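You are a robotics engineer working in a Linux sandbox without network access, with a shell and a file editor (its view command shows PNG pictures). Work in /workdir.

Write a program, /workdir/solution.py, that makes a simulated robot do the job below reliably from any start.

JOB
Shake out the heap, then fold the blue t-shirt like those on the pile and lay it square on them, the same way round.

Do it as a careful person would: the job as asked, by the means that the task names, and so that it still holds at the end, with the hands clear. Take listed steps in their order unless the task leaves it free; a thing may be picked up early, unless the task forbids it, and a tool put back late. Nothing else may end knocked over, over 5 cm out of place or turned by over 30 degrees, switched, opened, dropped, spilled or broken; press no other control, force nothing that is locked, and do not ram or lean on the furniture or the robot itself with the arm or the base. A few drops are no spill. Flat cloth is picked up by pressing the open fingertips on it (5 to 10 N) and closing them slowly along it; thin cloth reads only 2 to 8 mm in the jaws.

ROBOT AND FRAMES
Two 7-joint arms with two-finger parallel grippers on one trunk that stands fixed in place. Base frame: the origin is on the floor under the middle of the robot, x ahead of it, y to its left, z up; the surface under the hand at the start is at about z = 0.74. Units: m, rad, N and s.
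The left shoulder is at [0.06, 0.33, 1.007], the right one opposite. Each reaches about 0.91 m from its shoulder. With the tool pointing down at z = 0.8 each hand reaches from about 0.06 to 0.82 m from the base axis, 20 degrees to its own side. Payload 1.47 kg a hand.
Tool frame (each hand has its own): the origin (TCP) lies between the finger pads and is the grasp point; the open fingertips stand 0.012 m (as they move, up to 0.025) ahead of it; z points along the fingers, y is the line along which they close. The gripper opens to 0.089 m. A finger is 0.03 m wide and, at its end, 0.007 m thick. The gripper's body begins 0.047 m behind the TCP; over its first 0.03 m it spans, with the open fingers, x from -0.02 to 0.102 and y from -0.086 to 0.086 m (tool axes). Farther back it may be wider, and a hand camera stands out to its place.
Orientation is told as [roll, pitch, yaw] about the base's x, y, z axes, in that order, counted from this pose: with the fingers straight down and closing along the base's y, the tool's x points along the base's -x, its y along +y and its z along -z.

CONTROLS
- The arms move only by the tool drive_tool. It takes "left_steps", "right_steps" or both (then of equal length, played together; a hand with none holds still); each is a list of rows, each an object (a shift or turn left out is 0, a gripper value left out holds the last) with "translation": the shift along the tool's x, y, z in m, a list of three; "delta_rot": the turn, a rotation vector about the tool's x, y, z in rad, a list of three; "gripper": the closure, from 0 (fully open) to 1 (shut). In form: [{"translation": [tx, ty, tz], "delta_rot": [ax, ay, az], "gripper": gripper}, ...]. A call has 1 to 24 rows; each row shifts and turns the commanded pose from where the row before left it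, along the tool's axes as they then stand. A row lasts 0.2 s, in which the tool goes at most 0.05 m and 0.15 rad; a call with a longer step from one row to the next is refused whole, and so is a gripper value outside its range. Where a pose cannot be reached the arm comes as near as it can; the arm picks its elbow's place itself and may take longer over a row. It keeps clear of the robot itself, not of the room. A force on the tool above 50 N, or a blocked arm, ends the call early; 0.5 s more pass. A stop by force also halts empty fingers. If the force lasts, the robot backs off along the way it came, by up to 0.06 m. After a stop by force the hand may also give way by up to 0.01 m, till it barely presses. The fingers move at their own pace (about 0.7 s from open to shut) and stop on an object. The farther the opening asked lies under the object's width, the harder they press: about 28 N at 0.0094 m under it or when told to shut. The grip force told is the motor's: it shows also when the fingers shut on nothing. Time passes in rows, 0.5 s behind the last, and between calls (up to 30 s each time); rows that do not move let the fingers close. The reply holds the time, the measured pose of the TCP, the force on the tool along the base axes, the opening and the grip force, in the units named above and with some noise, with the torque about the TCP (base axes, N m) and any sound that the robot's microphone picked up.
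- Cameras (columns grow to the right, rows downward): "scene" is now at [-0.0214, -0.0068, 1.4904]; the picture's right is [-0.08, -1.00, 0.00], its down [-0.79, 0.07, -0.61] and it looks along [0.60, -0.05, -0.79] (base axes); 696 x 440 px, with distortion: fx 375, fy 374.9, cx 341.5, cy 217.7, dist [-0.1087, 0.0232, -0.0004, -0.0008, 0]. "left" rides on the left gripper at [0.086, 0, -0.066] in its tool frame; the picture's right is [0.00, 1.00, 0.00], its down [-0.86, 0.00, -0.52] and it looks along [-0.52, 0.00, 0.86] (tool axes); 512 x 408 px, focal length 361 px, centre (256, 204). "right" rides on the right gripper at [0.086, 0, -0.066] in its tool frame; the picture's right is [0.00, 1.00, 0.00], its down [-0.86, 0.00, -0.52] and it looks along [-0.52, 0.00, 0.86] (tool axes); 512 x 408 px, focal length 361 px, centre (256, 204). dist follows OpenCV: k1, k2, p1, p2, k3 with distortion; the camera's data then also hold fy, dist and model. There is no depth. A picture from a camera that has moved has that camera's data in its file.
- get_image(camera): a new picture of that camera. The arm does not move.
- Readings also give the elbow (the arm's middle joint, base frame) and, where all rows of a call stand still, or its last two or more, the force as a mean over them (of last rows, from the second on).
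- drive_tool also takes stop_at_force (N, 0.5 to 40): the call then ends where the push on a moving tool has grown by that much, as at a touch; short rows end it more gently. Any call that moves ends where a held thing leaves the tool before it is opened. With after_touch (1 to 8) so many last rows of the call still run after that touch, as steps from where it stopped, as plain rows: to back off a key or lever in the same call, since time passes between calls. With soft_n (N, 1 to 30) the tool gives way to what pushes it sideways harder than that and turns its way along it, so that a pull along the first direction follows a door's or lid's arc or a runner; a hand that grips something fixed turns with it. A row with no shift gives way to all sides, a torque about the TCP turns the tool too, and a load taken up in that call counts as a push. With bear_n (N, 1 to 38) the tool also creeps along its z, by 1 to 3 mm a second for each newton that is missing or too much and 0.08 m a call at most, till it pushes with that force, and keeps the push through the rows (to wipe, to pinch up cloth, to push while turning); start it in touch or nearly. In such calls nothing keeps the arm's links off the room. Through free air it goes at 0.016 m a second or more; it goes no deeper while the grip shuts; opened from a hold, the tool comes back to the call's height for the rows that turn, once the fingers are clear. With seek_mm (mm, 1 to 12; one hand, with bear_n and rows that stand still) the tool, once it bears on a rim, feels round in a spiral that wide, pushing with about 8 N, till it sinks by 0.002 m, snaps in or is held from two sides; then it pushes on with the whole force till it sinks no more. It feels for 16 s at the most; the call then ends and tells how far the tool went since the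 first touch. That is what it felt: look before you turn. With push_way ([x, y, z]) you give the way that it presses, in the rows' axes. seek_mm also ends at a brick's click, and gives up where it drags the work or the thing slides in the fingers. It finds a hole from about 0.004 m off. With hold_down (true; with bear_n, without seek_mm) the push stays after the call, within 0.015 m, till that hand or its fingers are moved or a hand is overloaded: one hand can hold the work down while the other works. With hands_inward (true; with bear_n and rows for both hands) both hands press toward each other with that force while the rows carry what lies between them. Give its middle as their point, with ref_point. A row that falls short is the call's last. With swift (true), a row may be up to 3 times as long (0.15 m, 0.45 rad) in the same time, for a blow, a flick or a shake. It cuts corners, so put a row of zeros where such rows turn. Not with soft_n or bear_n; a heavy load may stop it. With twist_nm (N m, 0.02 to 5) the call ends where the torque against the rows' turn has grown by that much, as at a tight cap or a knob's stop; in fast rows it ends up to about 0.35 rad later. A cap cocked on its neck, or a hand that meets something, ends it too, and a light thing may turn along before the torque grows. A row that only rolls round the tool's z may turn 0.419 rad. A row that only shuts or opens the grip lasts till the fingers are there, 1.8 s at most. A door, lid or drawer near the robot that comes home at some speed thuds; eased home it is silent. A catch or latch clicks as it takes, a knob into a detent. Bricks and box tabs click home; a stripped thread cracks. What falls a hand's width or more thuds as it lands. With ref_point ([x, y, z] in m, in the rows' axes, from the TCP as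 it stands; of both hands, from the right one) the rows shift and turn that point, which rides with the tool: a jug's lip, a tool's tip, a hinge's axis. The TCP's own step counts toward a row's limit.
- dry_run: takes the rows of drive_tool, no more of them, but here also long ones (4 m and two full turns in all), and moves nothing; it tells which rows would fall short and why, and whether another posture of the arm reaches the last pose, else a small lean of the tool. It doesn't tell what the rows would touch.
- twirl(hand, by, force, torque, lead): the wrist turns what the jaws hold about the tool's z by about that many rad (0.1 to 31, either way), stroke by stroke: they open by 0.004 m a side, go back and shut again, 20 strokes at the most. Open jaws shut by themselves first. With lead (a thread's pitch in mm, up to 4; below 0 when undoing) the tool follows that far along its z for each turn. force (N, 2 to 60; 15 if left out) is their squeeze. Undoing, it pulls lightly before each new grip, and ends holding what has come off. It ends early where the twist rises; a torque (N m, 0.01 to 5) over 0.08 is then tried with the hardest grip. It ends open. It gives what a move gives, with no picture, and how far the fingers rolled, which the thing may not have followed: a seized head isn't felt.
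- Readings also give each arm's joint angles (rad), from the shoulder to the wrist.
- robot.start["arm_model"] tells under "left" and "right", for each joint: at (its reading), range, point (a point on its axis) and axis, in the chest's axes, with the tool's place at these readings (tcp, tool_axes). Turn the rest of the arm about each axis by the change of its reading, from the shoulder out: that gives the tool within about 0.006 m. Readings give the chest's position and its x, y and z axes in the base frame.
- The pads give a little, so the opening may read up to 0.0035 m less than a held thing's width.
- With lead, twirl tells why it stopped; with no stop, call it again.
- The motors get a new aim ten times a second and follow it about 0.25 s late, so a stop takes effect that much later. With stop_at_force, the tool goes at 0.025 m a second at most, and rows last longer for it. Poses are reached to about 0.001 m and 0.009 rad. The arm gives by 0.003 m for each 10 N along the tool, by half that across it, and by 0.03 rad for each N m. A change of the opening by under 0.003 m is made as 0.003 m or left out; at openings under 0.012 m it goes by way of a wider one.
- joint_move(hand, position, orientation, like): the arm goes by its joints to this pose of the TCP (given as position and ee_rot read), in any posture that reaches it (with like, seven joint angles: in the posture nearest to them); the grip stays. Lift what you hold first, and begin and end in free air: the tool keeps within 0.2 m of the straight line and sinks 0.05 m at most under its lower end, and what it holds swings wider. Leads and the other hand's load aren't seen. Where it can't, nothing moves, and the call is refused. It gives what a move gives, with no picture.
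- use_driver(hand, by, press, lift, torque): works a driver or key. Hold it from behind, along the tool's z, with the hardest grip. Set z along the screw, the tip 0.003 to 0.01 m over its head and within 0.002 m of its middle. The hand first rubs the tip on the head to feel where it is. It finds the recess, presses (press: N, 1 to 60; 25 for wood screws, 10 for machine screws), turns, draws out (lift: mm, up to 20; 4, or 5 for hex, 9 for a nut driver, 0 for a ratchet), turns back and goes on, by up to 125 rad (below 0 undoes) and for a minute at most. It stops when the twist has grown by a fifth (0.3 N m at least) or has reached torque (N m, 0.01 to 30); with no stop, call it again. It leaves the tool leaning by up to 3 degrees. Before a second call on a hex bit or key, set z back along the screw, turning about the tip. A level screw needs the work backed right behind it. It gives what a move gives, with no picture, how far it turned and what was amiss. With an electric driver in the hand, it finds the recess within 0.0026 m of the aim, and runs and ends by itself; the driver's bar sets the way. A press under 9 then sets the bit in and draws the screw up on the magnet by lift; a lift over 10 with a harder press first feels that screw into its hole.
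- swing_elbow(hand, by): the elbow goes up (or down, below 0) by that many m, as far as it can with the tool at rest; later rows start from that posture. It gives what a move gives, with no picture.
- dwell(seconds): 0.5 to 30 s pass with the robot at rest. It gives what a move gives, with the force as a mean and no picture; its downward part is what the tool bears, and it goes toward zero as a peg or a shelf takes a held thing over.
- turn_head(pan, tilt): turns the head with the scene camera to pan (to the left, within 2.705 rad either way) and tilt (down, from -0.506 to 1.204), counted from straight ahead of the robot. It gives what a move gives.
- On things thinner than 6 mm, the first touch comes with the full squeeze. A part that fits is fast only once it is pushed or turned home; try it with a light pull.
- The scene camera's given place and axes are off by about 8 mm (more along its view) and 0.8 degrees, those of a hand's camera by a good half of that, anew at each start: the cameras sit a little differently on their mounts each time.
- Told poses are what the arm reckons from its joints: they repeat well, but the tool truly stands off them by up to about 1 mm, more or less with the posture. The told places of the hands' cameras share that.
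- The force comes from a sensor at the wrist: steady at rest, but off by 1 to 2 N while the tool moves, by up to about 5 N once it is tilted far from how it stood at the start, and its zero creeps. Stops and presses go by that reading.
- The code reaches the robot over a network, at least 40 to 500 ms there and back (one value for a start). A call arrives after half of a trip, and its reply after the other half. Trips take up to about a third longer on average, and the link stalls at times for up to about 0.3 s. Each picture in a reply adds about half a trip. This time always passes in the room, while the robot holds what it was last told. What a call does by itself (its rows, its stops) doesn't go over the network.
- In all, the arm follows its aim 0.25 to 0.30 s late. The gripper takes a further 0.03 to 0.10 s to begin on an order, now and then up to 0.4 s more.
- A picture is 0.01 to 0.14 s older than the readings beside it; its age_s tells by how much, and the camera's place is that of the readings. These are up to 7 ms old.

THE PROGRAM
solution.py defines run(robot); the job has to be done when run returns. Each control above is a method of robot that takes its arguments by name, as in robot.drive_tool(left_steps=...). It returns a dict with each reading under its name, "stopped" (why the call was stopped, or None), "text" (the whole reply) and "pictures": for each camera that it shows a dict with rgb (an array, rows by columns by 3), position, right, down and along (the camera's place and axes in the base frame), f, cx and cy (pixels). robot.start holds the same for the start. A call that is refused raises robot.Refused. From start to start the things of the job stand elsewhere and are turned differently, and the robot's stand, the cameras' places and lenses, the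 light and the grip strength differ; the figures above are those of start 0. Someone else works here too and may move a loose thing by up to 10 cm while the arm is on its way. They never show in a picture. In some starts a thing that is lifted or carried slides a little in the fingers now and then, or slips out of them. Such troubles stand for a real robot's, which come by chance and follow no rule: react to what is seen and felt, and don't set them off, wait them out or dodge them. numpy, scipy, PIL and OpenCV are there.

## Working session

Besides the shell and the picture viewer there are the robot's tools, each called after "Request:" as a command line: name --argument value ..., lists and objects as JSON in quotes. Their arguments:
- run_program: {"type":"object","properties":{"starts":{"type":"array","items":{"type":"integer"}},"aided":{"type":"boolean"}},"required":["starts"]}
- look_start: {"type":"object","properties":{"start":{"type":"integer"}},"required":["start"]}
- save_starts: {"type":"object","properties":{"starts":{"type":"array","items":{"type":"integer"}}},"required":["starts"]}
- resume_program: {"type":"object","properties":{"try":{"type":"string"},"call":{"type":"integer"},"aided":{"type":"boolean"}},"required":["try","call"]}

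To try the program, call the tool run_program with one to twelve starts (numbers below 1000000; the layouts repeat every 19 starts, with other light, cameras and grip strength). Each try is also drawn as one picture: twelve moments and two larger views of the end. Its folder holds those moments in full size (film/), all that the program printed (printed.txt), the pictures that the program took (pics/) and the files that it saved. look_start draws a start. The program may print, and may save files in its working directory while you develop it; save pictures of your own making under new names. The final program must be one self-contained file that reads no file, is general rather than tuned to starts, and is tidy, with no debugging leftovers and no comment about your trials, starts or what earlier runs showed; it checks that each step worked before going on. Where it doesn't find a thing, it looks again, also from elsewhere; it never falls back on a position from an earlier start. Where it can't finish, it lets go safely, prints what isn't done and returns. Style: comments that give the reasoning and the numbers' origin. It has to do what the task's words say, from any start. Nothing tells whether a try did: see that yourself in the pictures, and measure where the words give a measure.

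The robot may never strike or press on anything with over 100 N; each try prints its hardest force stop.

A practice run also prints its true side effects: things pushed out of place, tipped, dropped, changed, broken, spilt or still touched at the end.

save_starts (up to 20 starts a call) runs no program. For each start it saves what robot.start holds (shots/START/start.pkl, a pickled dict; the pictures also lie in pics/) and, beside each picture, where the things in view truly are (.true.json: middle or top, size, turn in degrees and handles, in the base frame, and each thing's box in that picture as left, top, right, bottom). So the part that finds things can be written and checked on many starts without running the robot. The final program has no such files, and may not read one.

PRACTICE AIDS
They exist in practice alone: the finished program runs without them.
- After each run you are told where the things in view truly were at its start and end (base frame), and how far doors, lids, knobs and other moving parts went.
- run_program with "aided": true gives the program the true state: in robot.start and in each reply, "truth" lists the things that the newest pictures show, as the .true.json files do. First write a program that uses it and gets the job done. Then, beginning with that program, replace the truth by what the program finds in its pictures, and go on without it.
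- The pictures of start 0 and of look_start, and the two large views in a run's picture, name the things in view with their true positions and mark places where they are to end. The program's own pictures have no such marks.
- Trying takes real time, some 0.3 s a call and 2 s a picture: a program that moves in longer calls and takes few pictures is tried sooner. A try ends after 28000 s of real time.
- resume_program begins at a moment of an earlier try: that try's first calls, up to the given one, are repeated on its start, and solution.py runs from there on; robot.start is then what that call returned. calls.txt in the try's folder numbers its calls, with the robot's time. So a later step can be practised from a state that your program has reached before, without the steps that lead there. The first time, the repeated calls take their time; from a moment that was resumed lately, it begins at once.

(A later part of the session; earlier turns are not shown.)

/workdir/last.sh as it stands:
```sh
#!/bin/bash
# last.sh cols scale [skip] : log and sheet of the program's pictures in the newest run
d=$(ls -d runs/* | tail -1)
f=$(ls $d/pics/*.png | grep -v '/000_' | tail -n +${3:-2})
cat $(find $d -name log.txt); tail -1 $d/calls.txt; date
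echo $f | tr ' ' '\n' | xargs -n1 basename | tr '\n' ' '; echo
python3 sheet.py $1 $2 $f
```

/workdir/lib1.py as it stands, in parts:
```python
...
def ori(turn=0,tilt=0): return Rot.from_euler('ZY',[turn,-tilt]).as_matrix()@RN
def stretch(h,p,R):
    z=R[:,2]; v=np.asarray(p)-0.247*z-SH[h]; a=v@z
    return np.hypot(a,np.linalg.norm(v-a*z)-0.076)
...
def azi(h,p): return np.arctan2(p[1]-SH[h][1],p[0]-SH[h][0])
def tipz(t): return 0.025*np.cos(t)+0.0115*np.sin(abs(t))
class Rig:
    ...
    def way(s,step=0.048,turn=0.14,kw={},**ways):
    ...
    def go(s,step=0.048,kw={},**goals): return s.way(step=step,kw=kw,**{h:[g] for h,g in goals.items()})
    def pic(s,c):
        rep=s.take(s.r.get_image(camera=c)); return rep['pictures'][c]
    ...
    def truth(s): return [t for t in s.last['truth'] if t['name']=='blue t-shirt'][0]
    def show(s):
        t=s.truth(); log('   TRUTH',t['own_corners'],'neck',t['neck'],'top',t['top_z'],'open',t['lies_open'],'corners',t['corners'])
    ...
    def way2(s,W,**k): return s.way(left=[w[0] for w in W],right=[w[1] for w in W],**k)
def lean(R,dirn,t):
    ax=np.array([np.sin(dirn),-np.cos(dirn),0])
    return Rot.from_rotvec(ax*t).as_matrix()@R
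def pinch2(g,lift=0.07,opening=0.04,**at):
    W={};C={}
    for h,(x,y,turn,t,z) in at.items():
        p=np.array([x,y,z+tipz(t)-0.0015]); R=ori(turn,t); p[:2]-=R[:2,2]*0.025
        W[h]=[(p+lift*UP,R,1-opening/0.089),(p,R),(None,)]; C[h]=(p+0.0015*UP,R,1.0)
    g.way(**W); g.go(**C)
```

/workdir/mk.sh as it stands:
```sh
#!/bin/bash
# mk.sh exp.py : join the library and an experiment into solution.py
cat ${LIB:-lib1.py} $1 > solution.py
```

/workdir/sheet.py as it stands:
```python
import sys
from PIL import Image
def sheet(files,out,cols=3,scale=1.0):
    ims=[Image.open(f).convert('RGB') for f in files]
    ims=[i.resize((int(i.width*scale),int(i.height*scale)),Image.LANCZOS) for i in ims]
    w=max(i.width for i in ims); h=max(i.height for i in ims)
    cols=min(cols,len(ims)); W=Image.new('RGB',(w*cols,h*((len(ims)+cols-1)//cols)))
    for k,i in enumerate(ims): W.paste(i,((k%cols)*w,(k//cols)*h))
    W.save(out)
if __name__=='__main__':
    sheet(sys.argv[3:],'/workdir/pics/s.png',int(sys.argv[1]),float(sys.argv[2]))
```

View /workdir/pics/s.png

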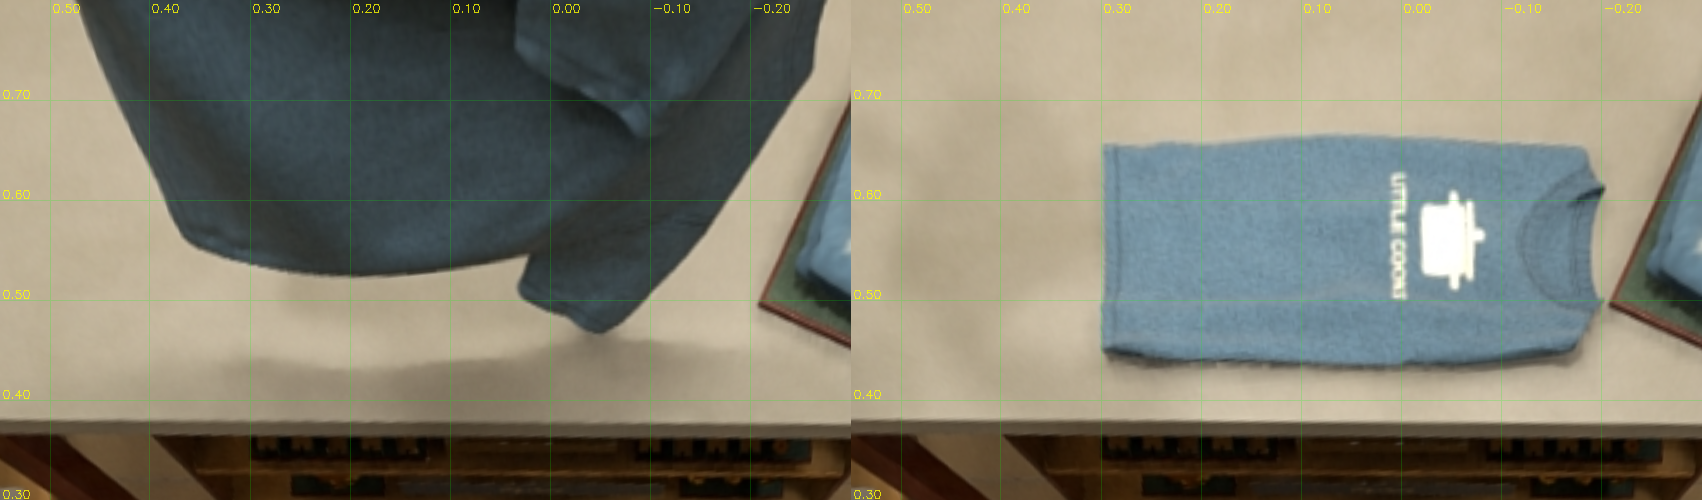

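```bash
cd /workdir; tail -11 runs/016_start0/calls.txt; cat > e16.py <<'E'
def run(robot):
    g=Rig(robot); Y=-0.191+0.24; xc=0.536; w=0.06; tl=-0.2; tr=0.5
    g.go(left=([0.63,0.25,0.9],ori(0,0)),right=([0.42,-0.15,0.9],ori(0,0.4)))
    pinch2(g,left=(xc+w,Y,0,tl,TZ+0.002),right=(xc-w,Y,0,tr,TZ+0.005))
    def bar(x,y,a,h):
        d=np.array([np.cos(a),np.sin(a),0]); c=np.array([x,y,TZ+h]); o=[]
        for s,t in ((1,tl),(-1,tr)):
            R=ori(a,t); o.append((c+s*(w+0.002)*d-0.025*R[:,2],R))
        return o
    g.way2([bar(xc,Y,0,0.12),bar(xc,Y,0,0.27)])
    A=np.pi/2
    g.way2([bar(0.68,Y,A,0.265)]); g.pic('scene'); g.show()
    g.way2([bar(0.66,Y,A,0.235),bar(0.58,Y,A,0.18),bar(0.42,Y,A,0.02)],step=0.035)
    g.go(left=(None,None,0.7),right=(None,None,0.7))
    g.way(**{h:[(g.pose[h][0]+[-0.015,0,0.07],),([0.45,0.5*s,1.0],ori(A*0.5,0))] for h,s in (('left',1),('right',-1))})
    g.pic('scene'); g.show()
E
./mk.sh e16.py
cat > crop.py <<'E'
import sys
from PIL import Image
# crop.py l,t,r,b scale files...
b=[int(v) for v in sys.argv[1].split(',')]; s=float(sys.argv[2])
ims=[Image.open(f).convert('RGB').crop(b) for f in sys.argv[3:]]
ims=[i.resize((int(i.width*s),int(i.height*s)),Image.LANCZOS) for i in ims]
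w,h=ims[0].size; c=max(1,min(len(ims),1700//w))
W=Image.new('RGB',(w*c,h*((len(ims)+c-1)//c)))
for k,i in enumerate(ims): W.paste(i,((k%c)*w,(k//c)*h))
W.save('/workdir/pics/s.png')
E
```

```text
47 99.7 s get_image
48 102.5 s drive_tool
49 105.4 s drive_tool
50 106.5 s drive_tool
51 109.3 s drive_tool
52 109.4 s get_image
53 112.5 s drive_tool
54 114.8 s drive_tool
55 116.2 s drive_tool
56 118.7 s drive_tool
57 122.1 s drive_tool
```

Request:
resume_program --try "016_start0" --call 52 --aided true

```text
start 0: the program ran to its end; ended at 131 s after 10 calls; force stops 0; side effects: none; picture: runs/018_start0/film.png
truly, at the start (base frame, m): blue t-shirt middle [0.54, -0.007, 0.775], its own corners (two of the hem, then the upper outer ends) [[0.538, -0.072, 0.741], [0.515, -0.007, 0.741], [0.593, 0.087, 0.741], [0.585, -0.001, 0.741]], the middle of its top edge [0.567, -0.002, 0.816], 17% lying open; folded blue t-shirt middle [0.559, -0.37, 0.78], turned -113.0 degrees; folded blue t-shirt middle [0.57, -0.367, 0.759], turned -115.0 degrees; shirt board middle [0.566, -0.37, 0.744], turned -114.0 degrees
truly, at the end (base frame, m): blue t-shirt middle [0.524, 0.054, 0.752], its own corners (two of the hem, then the upper outer ends) [[0.629, 0.134, 0.751], [0.615, -0.038, 0.758], [0.597, 0.014, 0.751], [0.623, 0.105, 0.742]], the middle of its top edge [0.652, 0.058, 0.742], 33% lying open; folded blue t-shirt middle [0.559, -0.37, 0.78], turned -113.0 degrees; folded blue t-shirt middle [0.57, -0.367, 0.759], turned -115.0 degrees; shirt board middle [0.566, -0.37, 0.744], turned -114.0 degrees
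```

```bash
cd /workdir; ./last.sh 3 0.8 1| tail -16; d=$(ls -d runs/* | tail -1); python3 crop.py 240,20,480,260 3.4 $(ls $d/pics/*.png | tail -2)
```

```text
  t=116.0/27 r [0.4653, 0.0495, 0.773] e [1 1 1] F [-0.3, 0.2, 3.1] w 0.0043
  t=118.2/47 l [0.601, 0.0484, 1.0344] e [-2 -1  0] F [-0.1, 0.6, -0.5] w 0.0029
  t=118.2/47 r [0.4627, 0.0492, 1.031] e [ 1  0 -1] F [0.3, 0.3, 0.2] w 0.0043
  t=122.1/77 l [0.6784, 0.1147, 1.0291] e [-2 -1  0] F [0.2, -0.3, -0.5] w 0.0029
  t=122.1/77 r [0.6796, -0.0243, 1.0263] e [ 0  1 -1] F [0.6, 1.1, -0.1] w 0.004
   TRUTH [[0.666, 0.125, 0.769], [0.665, -0.03, 0.778], [0.692, 0.012, 0.819], [0.673, 0.091, 0.787]] neck [0.702, 0.058, 0.765] top 1.018 open 0.12 corners [[0.64, -0.049, 0.826], [0.71, -0.064, 0.845], [0.734, 0.156, 0.81], [0.633, 0.154, 0.805]]
  t=126.1/110 l [0.4177, 0.1154, 0.785] e [-2 -1  0] F [0.4, -0.3, 0.0] w 0.0029
  t=126.1/110 r [0.4206, -0.0249, 0.781] e [ 1  0 -1] F [1.2, 1.3, 2.3] w 0.004
  t=127.4/120 l [0.4176, 0.1154, 0.785] e [-2 -1  0] F [0.1, 0.3, -0.2] w 0.0268
  t=127.4/120 r [0.4205, -0.0251, 0.7801] e [ 1  0 -2] F [0.3, 0.4, 0.4] w 0.026
  t=130.8/129 l [0.4501, 0.5001, 1.0002] e [0 0 0] F [0.1, 0.1, -0.2] w 0.0268
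  t=130.8/129 r [0.4489, -0.4993, 0.9984] e [-1  1 -2] F [0.1, 0.4, 0.3] w 0.026
   TRUTH [[0.629, 0.134, 0.751], [0.615, -0.038, 0.758], [0.597, 0.014, 0.751], [0.623, 0.105, 0.742]] neck [0.652, 0.058, 0.742] top 0.786 open 0.33 corners [[0.42, 0.152, 0.748], [0.416, -0.062, 0.754], [0.615, -0.071, 0.761], [0.602, 0.205, 0.741]]
62 130.9 s get_image
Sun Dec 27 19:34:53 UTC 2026
079_scene.png 086_scene.png 091_scene.png 
```

View /workdir/pics/s.png

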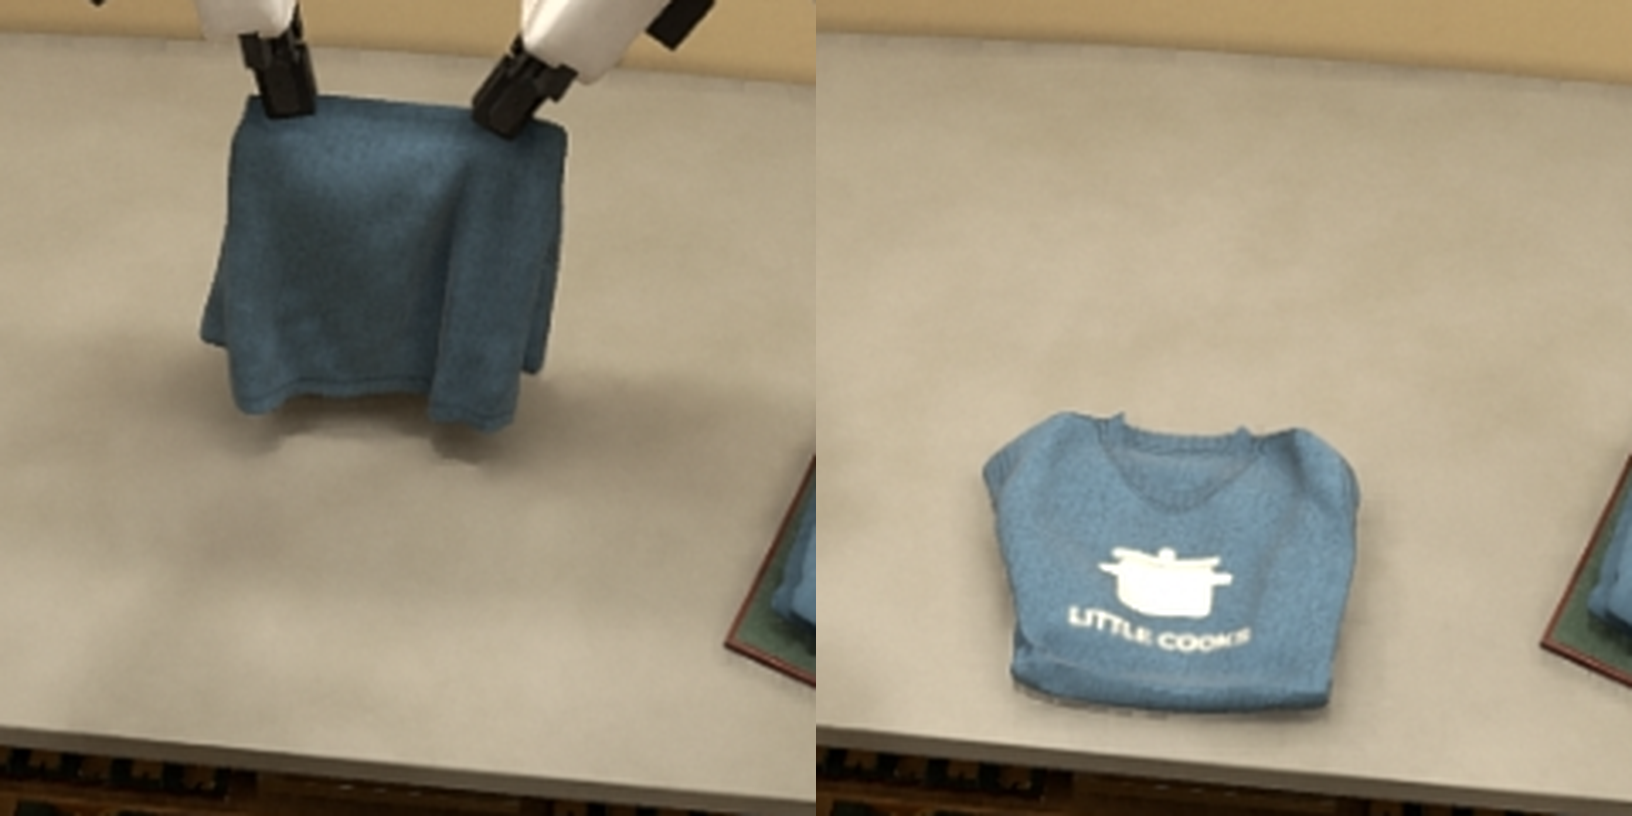

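```bash
cd /workdir; cat >> lib1.py <<'E'
def reach(h,tip,R,lim=0.62,lo=0):
    tip=np.array(tip,float); a=azi(h,tip); best=None
    for t in np.arange(lo,1.6,0.03):
        Q=lean(R,a,t); p=tip-0.025*Q[:,2]; s=stretch(h,p,Q)
        if best is None or s<best[0]: best=(s,p,Q)
        if s<lim: break
    return best[1],best[2]
E
cat > e17.py <<'E'
def run(robot):
    g=Rig(robot); Y=-0.152; xc=0.533; w=0.078; tl=0; tr=0.4
    g.go(left=([0.63,0.1,0.9],ori(0,0)),right=([0.42,-0.2,0.9],ori(0,0.4)))
    g.way(left=[reach('left',(xc+w,Y,0.82),ori(0,0))+(0.55,)])
    pinch2(g,left=(xc+w,Y,0,0.15,TZ+0.002),right=(xc-w,Y,0,tr,TZ+0.004))
    def bar(x,y,a,h,lo=0):
        d=np.array([np.cos(a),np.sin(a),0]); c=np.array([x,y,TZ+h])
        return [reach(hh,c+s*(w+0.002)*d,ori(a,t),lo=lo) for hh,s,t in (('left',1,0.0),('right',-1,tr))]
    A=np.pi/2; Y=0.05
    g.way2([bar(xc,-0.10,0,0.15),bar(xc,0.05,0,0.35),bar(xc,0.1,0.3,0.49,0.3),bar(0.6,Y,0.9,0.5,0.5),bar(0.72,Y,A,0.5)]); g.pic('scene'); g.show()
    g.way2([bar(0.69,Y,A,0.46),bar(0.55,Y,A,0.36),bar(0.42,Y,A,0.245)],step=0.04); g.pic('scene'); g.show()
    g.way2([bar(0.5,Y,A,0.19),bar(0.68,Y,A,0.025)],step=0.035)
    g.go(left=(None,None,0.7),right=(None,None,0.7))
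    g.way(**{h:[(g.pose[h][0]+[0.01,0,0.07],),([0.45,0.5*s,1.0],ori(A*0.5,0))] for h,s in (('left',1),('right',-1))})
    g.pic('scene'); g.show()
E
./mk.sh e17.py; python3 -c "
exec(open('lib1.py').read())
print(stretch('left',(0.611,-0.152,0.765),ori(0,0.15)))"; rm -f log.txt
```

```text
0.6291888025827008
```

Request:
resume_program --try "016_start0" --call 52 --aided true

```text
start 0: the program ran to its end; ended at 138 s after 13 calls; force stops 0; side effects: none; picture: runs/019_start0/film.png
truly, at the start (base frame, m): blue t-shirt middle [0.54, -0.007, 0.775], its own corners (two of the hem, then the upper outer ends) [[0.538, -0.072, 0.741], [0.515, -0.007, 0.741], [0.593, 0.087, 0.741], [0.585, -0.001, 0.741]], the middle of its top edge [0.567, -0.002, 0.816], 17% lying open; folded blue t-shirt middle [0.559, -0.37, 0.78], turned -113.0 degrees; folded blue t-shirt middle [0.57, -0.367, 0.759], turned -115.0 degrees; shirt board middle [0.566, -0.37, 0.744], turned -114.0 degrees
truly, at the end (base frame, m): blue t-shirt middle [0.584, 0.054, 0.754], its own corners (two of the hem, then the upper outer ends) [[0.674, 0.195, 0.744], [0.654, -0.062, 0.742], [0.571, 0.004, 0.762], [0.53, 0.16, 0.751]], the middle of its top edge [0.723, 0.058, 0.742], 37% lying open; folded blue t-shirt middle [0.559, -0.37, 0.78], turned -113.0 degrees; folded blue t-shirt middle [0.57, -0.367, 0.759], turned -115.0 degrees; shirt board middle [0.566, -0.37, 0.744], turned -114.0 degrees
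```

```bash
cd /workdir; ./last.sh 3 0.8 1| tail -22; d=$(ls -d runs/* | tail -1); python3 crop.py 240,0,480,260 2.3 $(ls $d/pics/*.png | tail -3)
```

```text
  t=116.5/12 l [0.6053, -0.1525, 0.7697] e [-2 -1  3] F [0.5, 0.0, 4.1] w 0.04
  t=116.5/12 r [0.4469, -0.1512, 0.7715] e [2 1 1] F [0.4, -0.4, 4.2] w 0.04
  t=118.3/31 l [0.6049, -0.1526, 0.7706] e [-2 -1  2] F [-0.4, 0.5, 4.6] w 0.0043
  t=118.3/31 r [0.4467, -0.1506, 0.7724] e [1 1 1] F [0.2, 0.8, 4.2] w 0.006
  t=123.9/95 l [0.6949, 0.1309, 1.2595] e [ 1 -1 -1] F [0.2, 0.0, -0.2] w 0.004
  t=123.9/95 r [0.6794, -0.0408, 1.2559] e [-1  1 -1] F [0.5, 1.4, -0.3] w 0.0053
  t=125.6/107 l [0.7053, 0.133, 1.2588] e [ 0 -1 -1] F [0.3, -1.0, -0.7] w 0.004
  t=125.6/107 r [0.7088, -0.0445, 1.2567] e [0 0 0] F [0.5, 2.0, -0.3] w 0.0053
   TRUTH [[0.704, 0.149, 0.802], [0.703, -0.039, 0.815], [0.708, 0.015, 1.123], [0.768, 0.151, 1.066]] neck [0.744, 0.055, 1.232] top 1.258 open 0.11 corners [[0.644, -0.031, 0.831], [0.742, -0.058, 1.129], [0.762, 0.16, 1.089], [0.71, 0.178, 1.054]]
  t=129.0/139 l [0.4178, 0.1298, 1.0108] e [-2  0  1] F [0.2, -1.3, -0.5] w 0.0036
  t=129.0/139 r [0.42, -0.0403, 1.0076] e [ 0 -1  0] F [0.6, 2.1, 0.2] w 0.0053
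   TRUTH [[0.649, 0.187, 0.75], [0.628, -0.06, 0.742], [0.424, 0.015, 0.866], [0.468, 0.159, 0.818]] neck [0.436, 0.054, 0.966] top 1.001 open 0.36 corners [[0.416, 0.187, 0.806], [0.406, -0.068, 0.907], [0.633, -0.08, 0.742], [0.649, 0.187, 0.75]]
  t=132.0/168 l [0.6771, 0.1284, 0.7885] e [-3 -2 -2] F [0.2, -1.1, -0.4] w 0.0036
  t=132.0/168 r [0.6804, -0.0407, 0.7877] e [ 0 -1  0] F [0.2, 1.8, 0.1] w 0.0053
  t=133.8/183 l [0.6771, 0.1284, 0.7888] e [-3 -2 -1] F [0.3, 0.1, -0.2] w 0.0268
  t=133.8/183 r [0.6801, -0.0399, 0.7876] e [0 0 0] F [0.4, 0.6, 0.2] w 0.0271
  t=137.6/191 l [0.4492, 0.4993, 1.0011] e [-1 -1  1] F [0.2, 0.2, -0.2] w 0.0268
  t=137.6/191 r [0.4503, -0.4997, 0.9998] e [0 0 0] F [-0.2, 0.3, 0.2] w 0.0271
   TRUTH [[0.674, 0.195, 0.744], [0.654, -0.062, 0.742], [0.571, 0.004, 0.762], [0.53, 0.16, 0.751]] neck [0.723, 0.058, 0.742] top 0.785 open 0.37 corners [[0.479, 0.167, 0.768], [0.499, -0.097, 0.742], [0.707, -0.059, 0.746], [0.674, 0.195, 0.744]]
65 137.7 s get_image
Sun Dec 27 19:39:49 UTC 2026
080_scene.png 089_scene.png 091_scene.png 096_scene.png 
```

View /workdir/pics/s.png

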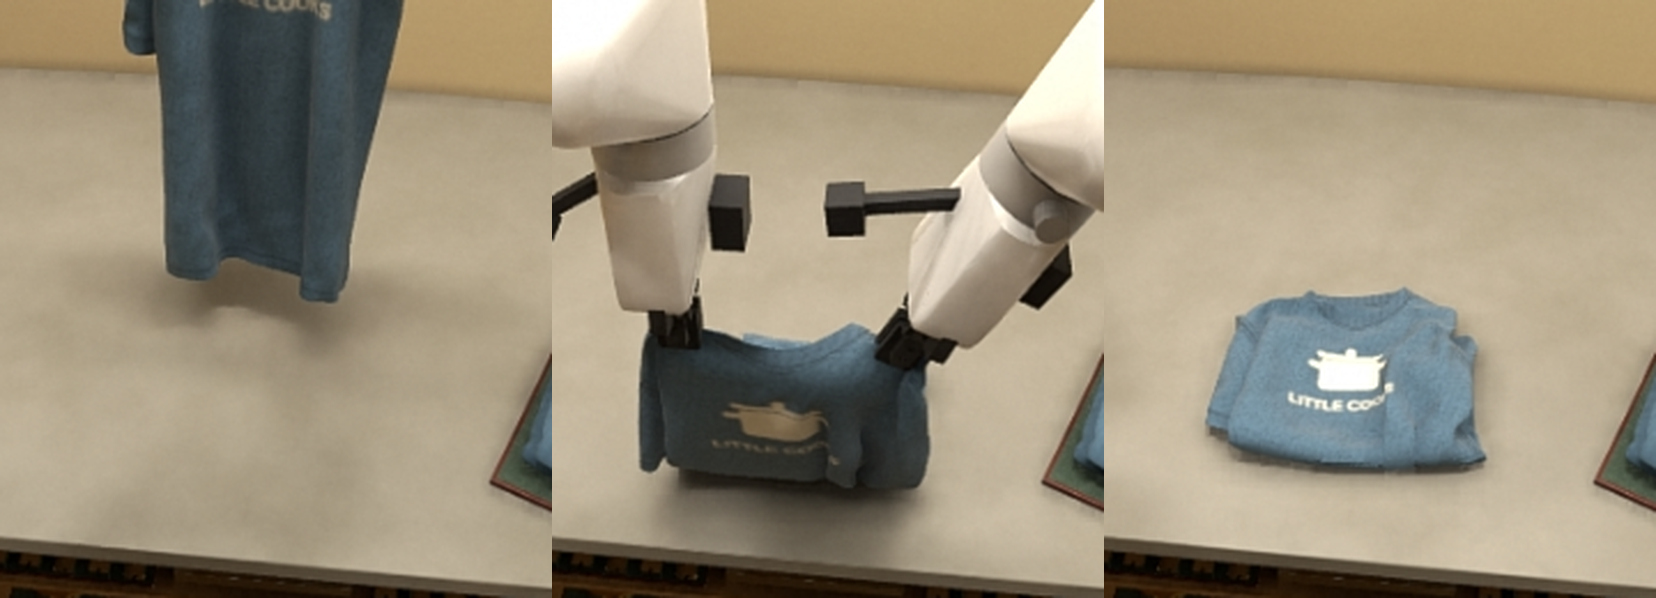

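```bash
cd /workdir; for r in 010 011 012 013; do echo $r; ls runs/${r}_start0/pics/*.png | xargs -n1 basename | tr '\n' ' '; tail -1 runs/${r}_start0/calls.txt; grep TRUTH runs/${r}_start0/log.txt; done; python3 crop.py 180,40,520,260 1.6 $(ls runs/012_start0/pics/*scene.png runs/013_start0/pics/*scene.png)
```

```text
010
046_scene.png 060_scene.png 43 89.7 s drive_tool
   TRUTH [[0.426, -0.02, 0.755], [0.429, 0.295, 0.763], [0.724, 0.29, 0.77], [0.735, -0.016, 0.765]] neck [0.732, 0.155, 0.742] top 0.774 open 0.73 corners [[0.386, -0.035, 0.753], [0.731, -0.062, 0.756], [0.747, 0.329, 0.747], [0.391, 0.303, 0.748]]
011
063_scene.png 43 88.4 s get_image
   TRUTH [[0.891, -0.076, 0.745], [0.889, 0.242, 0.744], [0.554, 0.279, 0.741], [0.548, -0.155, 0.745]] neck [0.416, 0.084, 0.742] top 0.78 open 0.91 corners [[0.473, 0.263, 0.747], [0.495, -0.127, 0.746], [0.891, -0.076, 0.745], [0.892, 0.241, 0.754]]
012
065_scene.png 069_left.png 073_left.png 077_scene.png 52 109.5 s get_image
   TRUTH [[0.507, -0.13, 0.742], [0.486, 0.182, 0.745], [0.754, 0.231, 0.749], [0.779, -0.039, 0.762]] neck [0.828, 0.059, 0.746] top 0.775 open 0.73 corners [[0.479, 0.186, 0.751], [0.506, -0.139, 0.747], [0.899, -0.058, 0.754], [0.858, 0.208, 0.748]]
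013
066_scene.png 074_scene.png 50 107.2 s drive_tool
   TRUTH [[0.899, -0.075, 0.744], [0.875, 0.141, 0.755], [0.548, 0.066, 0.758], [0.549, -0.156, 0.745]] neck [0.418, 0.085, 0.742] top 0.778 open 0.64 corners [[0.408, 0.135, 0.742], [0.507, -0.134, 0.747], [0.899, -0.075, 0.744], [0.894, 0.144, 0.75]]
```

View /workdir/pics/s.png

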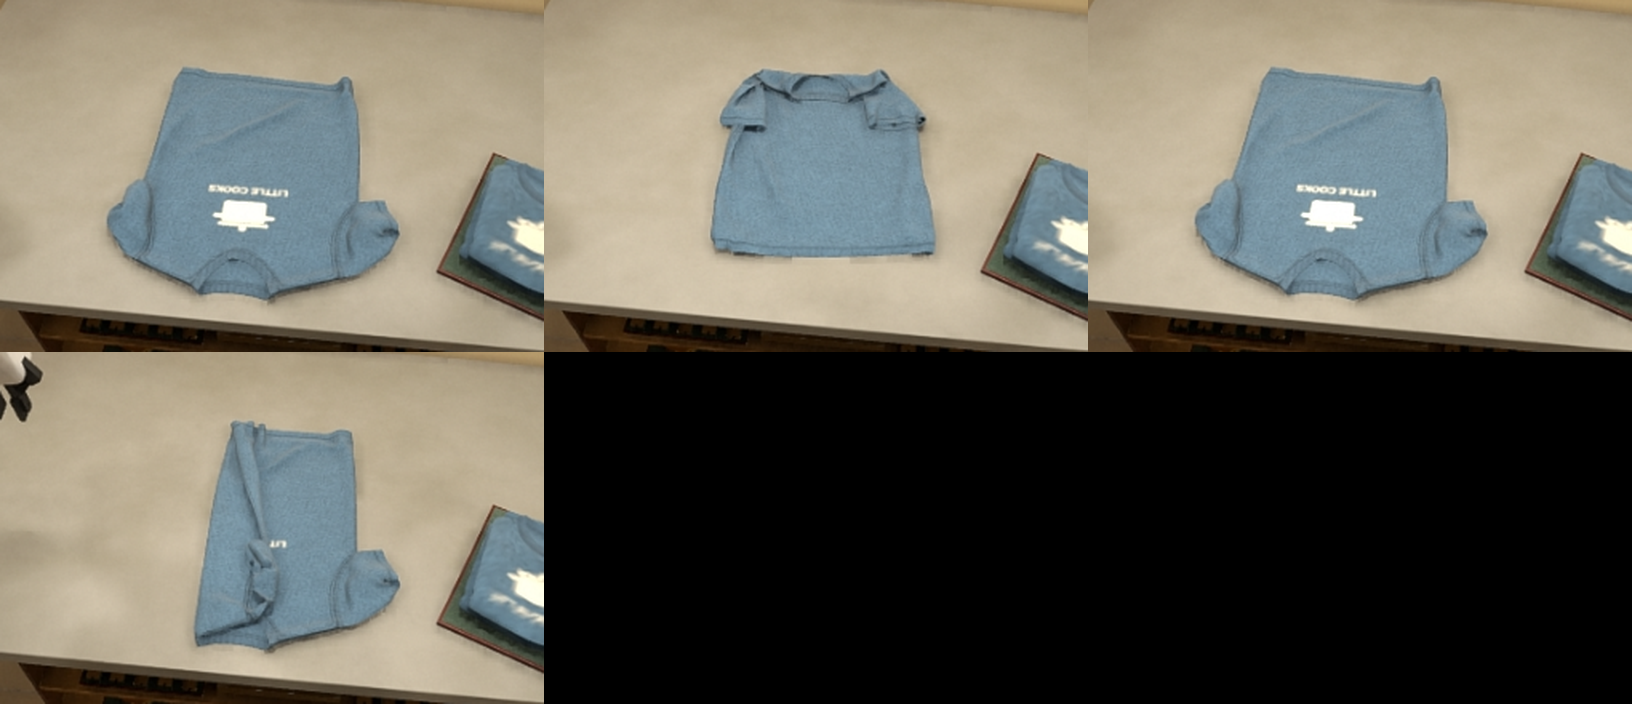

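```bash
cd /workdir; cat > e18.py <<'E'
def pinch3(g,lift=0.07,opening=0.04,**at):
    W={};C={}
    for h,(x,y,turn,t,z) in at.items():
        p=np.array([x,y,z+tipz(t)-0.0015]); R=ori(turn,t); p[:2]-=R[:2,2]*0.025
        W[h]=[reach(h,(x,y,z+lift),R)+(1-opening/0.089,),(p,R),(None,)]; C[h]=(p+0.0015*UP,R,1.0)
    g.way(**W); g.go(**C)
def run(robot):
    g=Rig(robot); yc=0.083; w=0.15; A=np.pi/2
    pinch3(g,left=(0.657,yc+w,-A,0,TZ),right=(0.657,yc-w,-A,0,TZ))
    def bar(x,y,a,h,w,z=TZ,lo=0):
        d=np.array([np.cos(a+A),np.sin(a+A),0]); c=np.array([x,y,z+h])
        return [reach(hh,c+s*w*d,ori(a-A,0),lo=lo) for hh,s in (('left',1),('right',-1))]
    w+=0.003
    g.way2([bar(0.657,yc,0,0.12,w),bar(0.63,0.05,0.1,0.26,w),bar(0.59,-0.05,0.8,0.27,w),bar(0.58,-0.17,A,0.265,w)])
    g.way2([bar(0.58,-0.15,A,0.235,w),bar(0.58,-0.07,A,0.18,w),bar(0.58,0.02,A,0.10,w),bar(0.58,0.11,A,0.015,w)],step=0.035)
    g.go(left=(None,None,0.7),right=(None,None,0.7))
    g.way(**{h:[(g.pose[h][0]+[0,0.015,0.07],),([0.5,0.5*s,1.0],ori(-A*0.5,0))] for h,s in (('left',1),('right',-1))})
    g.pic('scene'); g.show()
    t=g.truth(); nx,ny=t['neck'][:2]; w=0.088; Y=ny+0.035+w; X=nx+0.1075
    pinch3(g,left=(X,Y+w,-A,0,TZ+0.003),right=(X,Y-w,-A,0,TZ+0.002))
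    w+=0.002; th=np.radians(-23); f=np.array([np.cos(th),np.sin(th)]); r=np.array([f[1],-f[0]])
    c=np.array([0.559,-0.37])-0.1075*r-0.012*f
    def at(u,h,lo=0): return bar(*(c+u*r),th+A,h,w,0.79,lo)
    g.way2([bar(X-0.03,Y,0,0.15,w),bar(0.56,Y,0,0.33,w),bar(0.53,-0.1,0.3,0.42,w)]); g.pic('scene'); g.show()
    g.way2([at(0,0.38),at(0.075,0.35)]); g.show()
    g.way2([at(0.14,0.30),at(0.205,0.25),at(0.245,0.205)],step=0.04); g.pic('scene'); g.show()
    g.way2([at(0.185,0.155),at(0.09,0.09),at(0.005,0.025)],step=0.035)
    g.go(left=(None,None,0.7),right=(None,None,0.7))
    g.way(left=[(g.pose['left'][0]+[0,0.02,0.06],),([0.45,0.3,1.0],ori(0,0))],right=[(g.pose['right'][0]+[0,0.01,0.07],),([0.45,-0.62,1.05],ori(-0.6,0))])
    g.pic('scene'); g.show()
E
./mk.sh e18.py
```

```text
(no output)
```

Request:
resume_program --try "011_start0" --call 43 --aided true

```text
start 0: the program ran to its end; ended at 131 s after 18 calls; force stops 0; side effects: none; picture: runs/020_start0/film.png
truly, at the start (base frame, m): blue t-shirt middle [0.54, -0.007, 0.775], its own corners (two of the hem, then the upper outer ends) [[0.538, -0.072, 0.741], [0.515, -0.007, 0.741], [0.593, 0.087, 0.741], [0.585, -0.001, 0.741]], the middle of its top edge [0.567, -0.002, 0.816], 17% lying open; folded blue t-shirt middle [0.559, -0.37, 0.78], turned -113.0 degrees; folded blue t-shirt middle [0.57, -0.367, 0.759], turned -115.0 degrees; shirt board middle [0.566, -0.37, 0.744], turned -114.0 degrees
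truly, at the end (base frame, m): blue t-shirt middle [0.537, -0.349, 0.802], its own corners (two of the hem, then the upper outer ends) [[0.645, -0.351, 0.792], [0.593, -0.427, 0.792], [0.542, -0.356, 0.791], [0.564, -0.391, 0.801]], the middle of its top edge [0.659, -0.403, 0.792], 31% lying open; folded blue t-shirt middle [0.559, -0.37, 0.78], turned -113.0 degrees; folded blue t-shirt middle [0.57, -0.367, 0.759], turned -115.0 degrees; shirt board middle [0.566, -0.37, 0.744], turned -114.0 degrees
```

```bash
cd /workdir; ./last.sh 2 1.2 2| tail -42
```

```text
  t=92.9/9 l [0.6589, 0.2324, 0.7666] e [ 2 -1  3] F [0.4, -0.1, 5.0] w 0.04
  t=92.9/9 r [0.6609, -0.0672, 0.7666] e [4 0 3] F [0.2, -0.1, 5.4] w 0.04
  t=94.4/20 l [0.6586, 0.232, 0.7673] e [ 2 -1  2] F [0.5, -0.4, 3.5] w 0.004
  t=94.4/20 r [0.6607, -0.0667, 0.7673] e [4 0 2] F [0.9, 0.6, 3.9] w 0.004
  t=98.8/56 l [0.4272, -0.1699, 1.0314] e [0 0 1] F [0.8, 0.6, 0.2] w 0.004
  t=98.8/56 r [0.7307, -0.1732, 1.0296] e [ 3 -2  0] F [-0.4, 0.5, 0.3] w 0.004
  t=102.3/84 l [0.427, 0.1105, 0.7806] e [0 0 1] F [0.5, 0.1, 0.0] w 0.004
  t=102.3/84 r [0.7276, 0.1034, 0.777] e [ 4 -1 -1] F [0.2, 0.3, 0.6] w 0.004
  t=103.3/92 l [0.4268, 0.1103, 0.7805] e [0 0 0] F [0.1, 0.2, -0.1] w 0.0268
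  t=103.3/92 r [0.7276, 0.1029, 0.7778] e [ 4 -1  0] F [0.3, 0.5, 0.6] w 0.0268
  t=108.2/102 l [0.5003, 0.5005, 1.0011] e [0 0 1] F [0.2, 0.2, -0.1] w 0.0268
  t=108.2/102 r [0.5003, -0.4998, 0.9999] e [0 0 0] F [0.4, 0.5, 0.3] w 0.0268
   TRUTH [[0.758, -0.081, 0.742], [0.426, -0.086, 0.744], [0.379, 0.006, 0.741], [0.765, -0.025, 0.741]] neck [0.577, -0.118, 0.742] top 0.771 open 0.52 corners [[0.414, 0.126, 0.761], [0.377, -0.047, 0.748], [0.795, -0.052, 0.754], [0.761, 0.12, 0.748]]
  t=111.9/111 l [0.685, 0.0927, 0.7688] e [1 0 2] F [0.9, -0.3, 3.5] w 0.04
  t=111.9/111 r [0.6889, -0.0826, 0.7681] e [4 0 3] F [0.7, 0.6, 6.4] w 0.04
  t=113.5/126 l [0.6852, 0.0928, 0.7706] e [1 0 3] F [-0.5, 0.1, 3.7] w 0.0072
  t=113.5/126 r [0.6883, -0.0825, 0.769] e [4 0 2] F [0.3, 0.5, 5.9] w 0.0053
  t=116.9/157 l [0.5006, -0.0124, 1.1854] e [0 0 1] F [0.6, -0.7, -0.6] w 0.0067
  t=116.9/157 r [0.5589, -0.1855, 1.1849] e [2 0 0] F [-0.3, 1.7, 0.1] w 0.0053
   TRUTH [[0.566, -0.179, 1.097], [0.561, -0.175, 0.897], [0.502, -0.115, 0.807], [0.551, -0.121, 1.026]] neck [0.561, -0.215, 1.065] top 1.177 open 0.09 corners [[0.454, -0.016, 0.903], [0.549, -0.23, 1.121], [0.561, -0.222, 1.101], [0.541, 0.019, 1.125]]
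  t=119.8/190 l [0.471, -0.2881, 1.1607] e [1 0 0] F [2.2, -0.6, -0.4] w 0.0065
  t=119.8/190 r [0.6416, -0.3701, 1.1646] e [1 0 0] F [-1.5, 1.3, 0.2] w 0.0053
   TRUTH [[0.641, -0.364, 1.074], [0.616, -0.396, 0.876], [0.539, -0.382, 0.794], [0.589, -0.334, 1.004]] neck [0.663, -0.399, 1.047] top 1.161 open 0.12 corners [[0.45, -0.384, 0.896], [0.655, -0.426, 0.996], [0.669, -0.383, 1.141], [0.474, -0.258, 1.089]]
  t=122.0/210 l [0.4037, -0.4396, 1.0138] e [0 0 2] F [2.0, 0.0, 0.1] w 0.0065
  t=122.0/210 r [0.5772, -0.5265, 1.02] e [0 1 0] F [-2.1, 1.4, 0.5] w 0.0053
   TRUTH [[0.575, -0.511, 0.931], [0.593, -0.435, 0.805], [0.542, -0.356, 0.791], [0.526, -0.476, 0.863]] neck [0.595, -0.546, 0.9] top 1.017 open 0.16 corners [[0.37, -0.465, 0.971], [0.6, -0.565, 0.957], [0.56, -0.36, 0.803], [0.459, -0.354, 0.8]]
  t=125.2/248 l [0.5039, -0.2331, 0.8411] e [1 0 1] F [1.6, -0.2, -0.1] w 0.006
  t=125.2/248 r [0.6718, -0.3071, 0.8386] e [ 1 -1 -1] F [-1.5, 0.9, 0.0] w 0.0053
  t=127.0/263 l [0.5033, -0.2331, 0.8416] e [0 0 2] F [0.2, 0.1, -0.3] w 0.0271
  t=127.0/263 r [0.6722, -0.3083, 0.8397] e [ 1 -2  0] F [0.4, 0.4, 0.3] w 0.0271
  t=130.3/282 l [0.4502, 0.3011, 1.0013] e [0 1 1] F [0.2, 0.2, -0.4] w 0.0271
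  t=130.3/282 r [0.4497, -0.6198, 1.05] e [0 0 0] F [0.4, 0.4, -0.1] w 0.0271
   TRUTH [[0.645, -0.351, 0.792], [0.593, -0.427, 0.792], [0.542, -0.356, 0.791], [0.564, -0.391, 0.801]] neck [0.659, -0.403, 0.792] top 0.839 open 0.31 corners [[0.424, -0.433, 0.792], [0.589, -0.492, 0.799], [0.693, -0.297, 0.81], [0.478, -0.207, 0.799]]
61 130.4 s get_image
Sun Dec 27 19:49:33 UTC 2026
076_scene.png 081_scene.png 084_scene.png 089_scene.png 
```

View /workdir/pics/s.png

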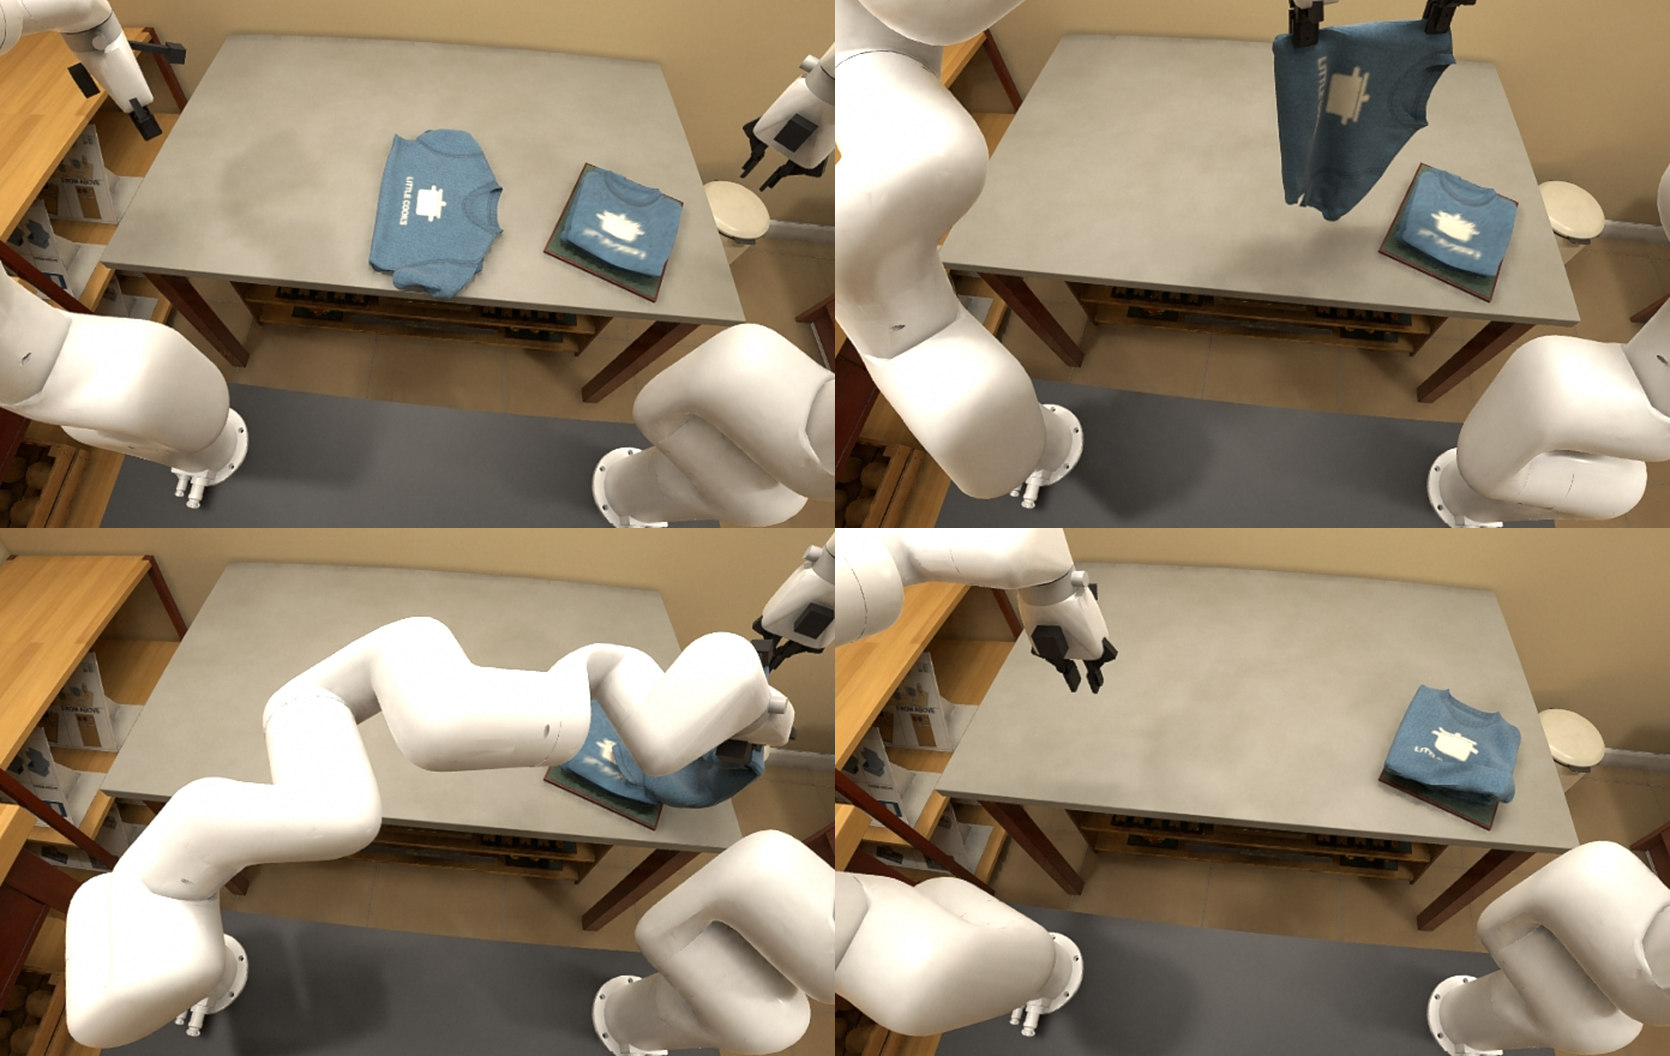

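```bash
cd /workdir; python3 - <<'E'
from PIL import Image
d='runs/020_start0/'
a=Image.open(d+'pics/089_scene.png').crop((420,110,620,270)).resize((900,720),Image.LANCZOS)
b=Image.open(d+'pics/081_scene.png').crop((340,0,540,200)).resize((720,720),Image.LANCZOS)
W=Image.new('RGB',(1620,720)); W.paste(a,(0,0)); W.paste(b,(900,0)); W.save('pics/s.png')
E
```

```text
(no output)
```

View /workdir/pics/s.png

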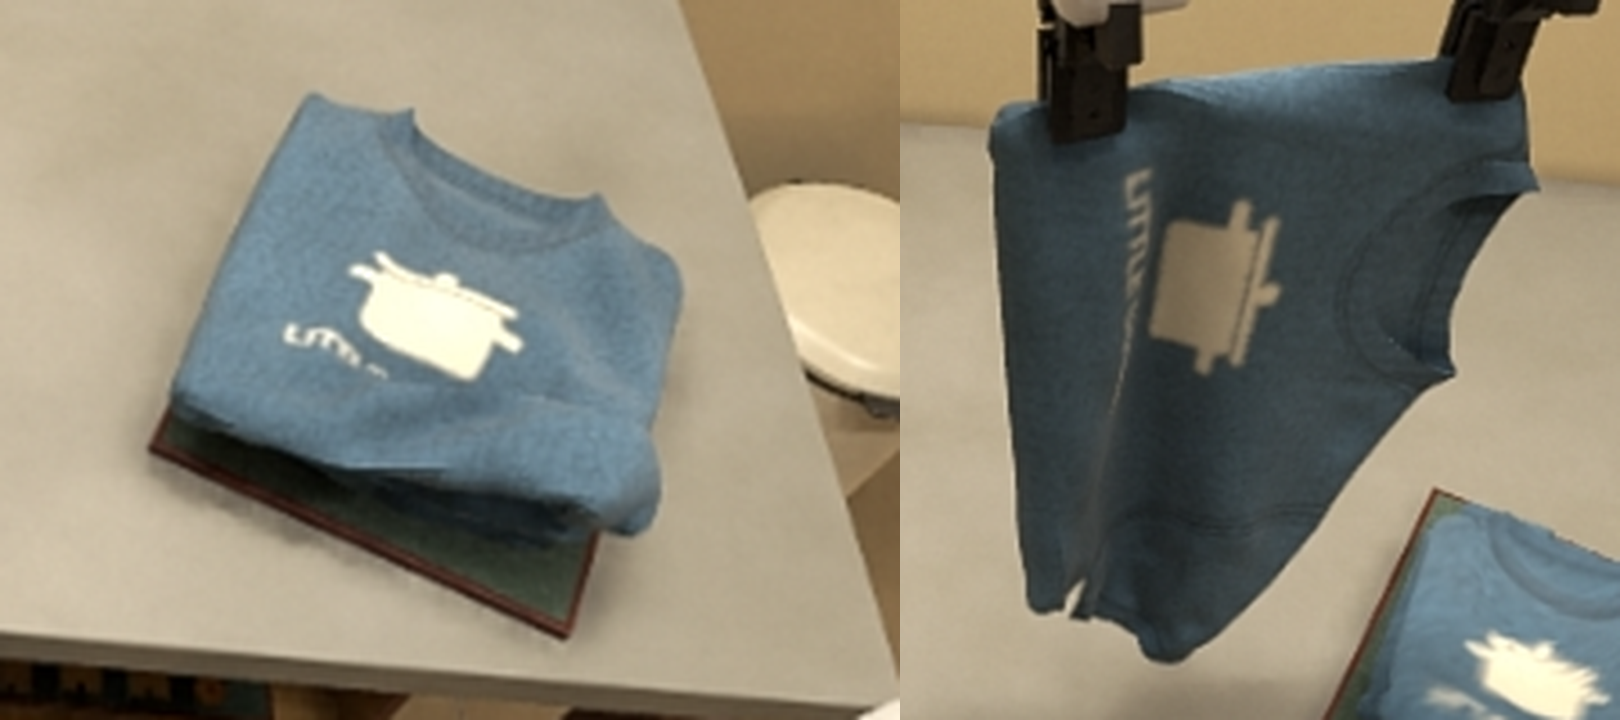

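```bash
cd /workdir; sed -n 44,52p runs/020_start0/calls.txt; sed -n '1,6p' e18.py >> lib1.py; cat > e19.py <<'E'
def run(robot):
    g=Rig(robot); A=np.pi/2; nx=0.577; Y=0.0; w=0.1075
    g.go(left=([0.66,0.25,0.9],ori(-A,0)),right=([0.45,-0.2,0.9],ori(-A,0)))
    pinch3(g,left=(nx+w,Y,-A,0,TZ+0.002),right=(nx-w,Y,-A,0,TZ+0.002))
    def bar(x,y,a,h,w,v=0):
        d=np.array([np.cos(a),np.sin(a),0]); c=np.array([x,y,TZ+h])
        return [reach(hh,c+s*w*d,lean(ori(a-A,0),a,-s*v)) for hh,s in (('left',1),('right',-1))]
    th=np.radians(-23); f=np.array([np.cos(th),np.sin(th),0]); r=np.array([f[1],-f[0],0])
    c=np.array([0.559,-0.37,0.79])-0.1075*r
    def at(ul,hl,ur,hr,v=0.3):
        return [reach(hh,c+u*r+h*UP,lean(ori(th,0),th+A,-s*v)) for hh,s,u,h in (('left',1,ul,hl),('right',-1,ur,hr))]
    g.way2([bar(nx,Y,0,0.12,0.1),bar(nx-0.02,Y,0.3,0.22,0.09),bar(0.6,-0.02,A+th,0.24,0.07,0.3)]); g.pic('scene'); g.show()
    g.way2([at(0.15,0.17,0.27,0.19)]); g.show()
    g.way2([at(0.14,0.14,0.26,0.18),at(0.07,0.08,0.18,0.17),at(0.0,0.02,0.08,0.165,0.4)],step=0.035); g.show()
    g.way2([at(0.0,0.02,0.09,0.135),at(0.0,0.02,0.15,0.08),at(0,0.02,0.215,0.022)],step=0.035)
    g.go(left=(None,None,0.7),right=(None,None,0.7))
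    g.way(left=[(g.pose['left'][0]+[0,0.02,0.06],),([0.45,0.3,1.0],ori(0,0))],right=[(g.pose['right'][0]+[0,-0.01,0.07],),([0.45,-0.66,1.05],ori(-0.6,0))])
    g.pic('scene'); g.show()
E
./mk.sh e19.py
```

```text
44 92.9 s drive_tool
45 94.4 s drive_tool
46 98.8 s drive_tool
47 102.3 s drive_tool
48 103.3 s drive_tool
49 108.2 s drive_tool
50 108.3 s get_image
51 111.9 s drive_tool
52 113.5 s drive_tool
```

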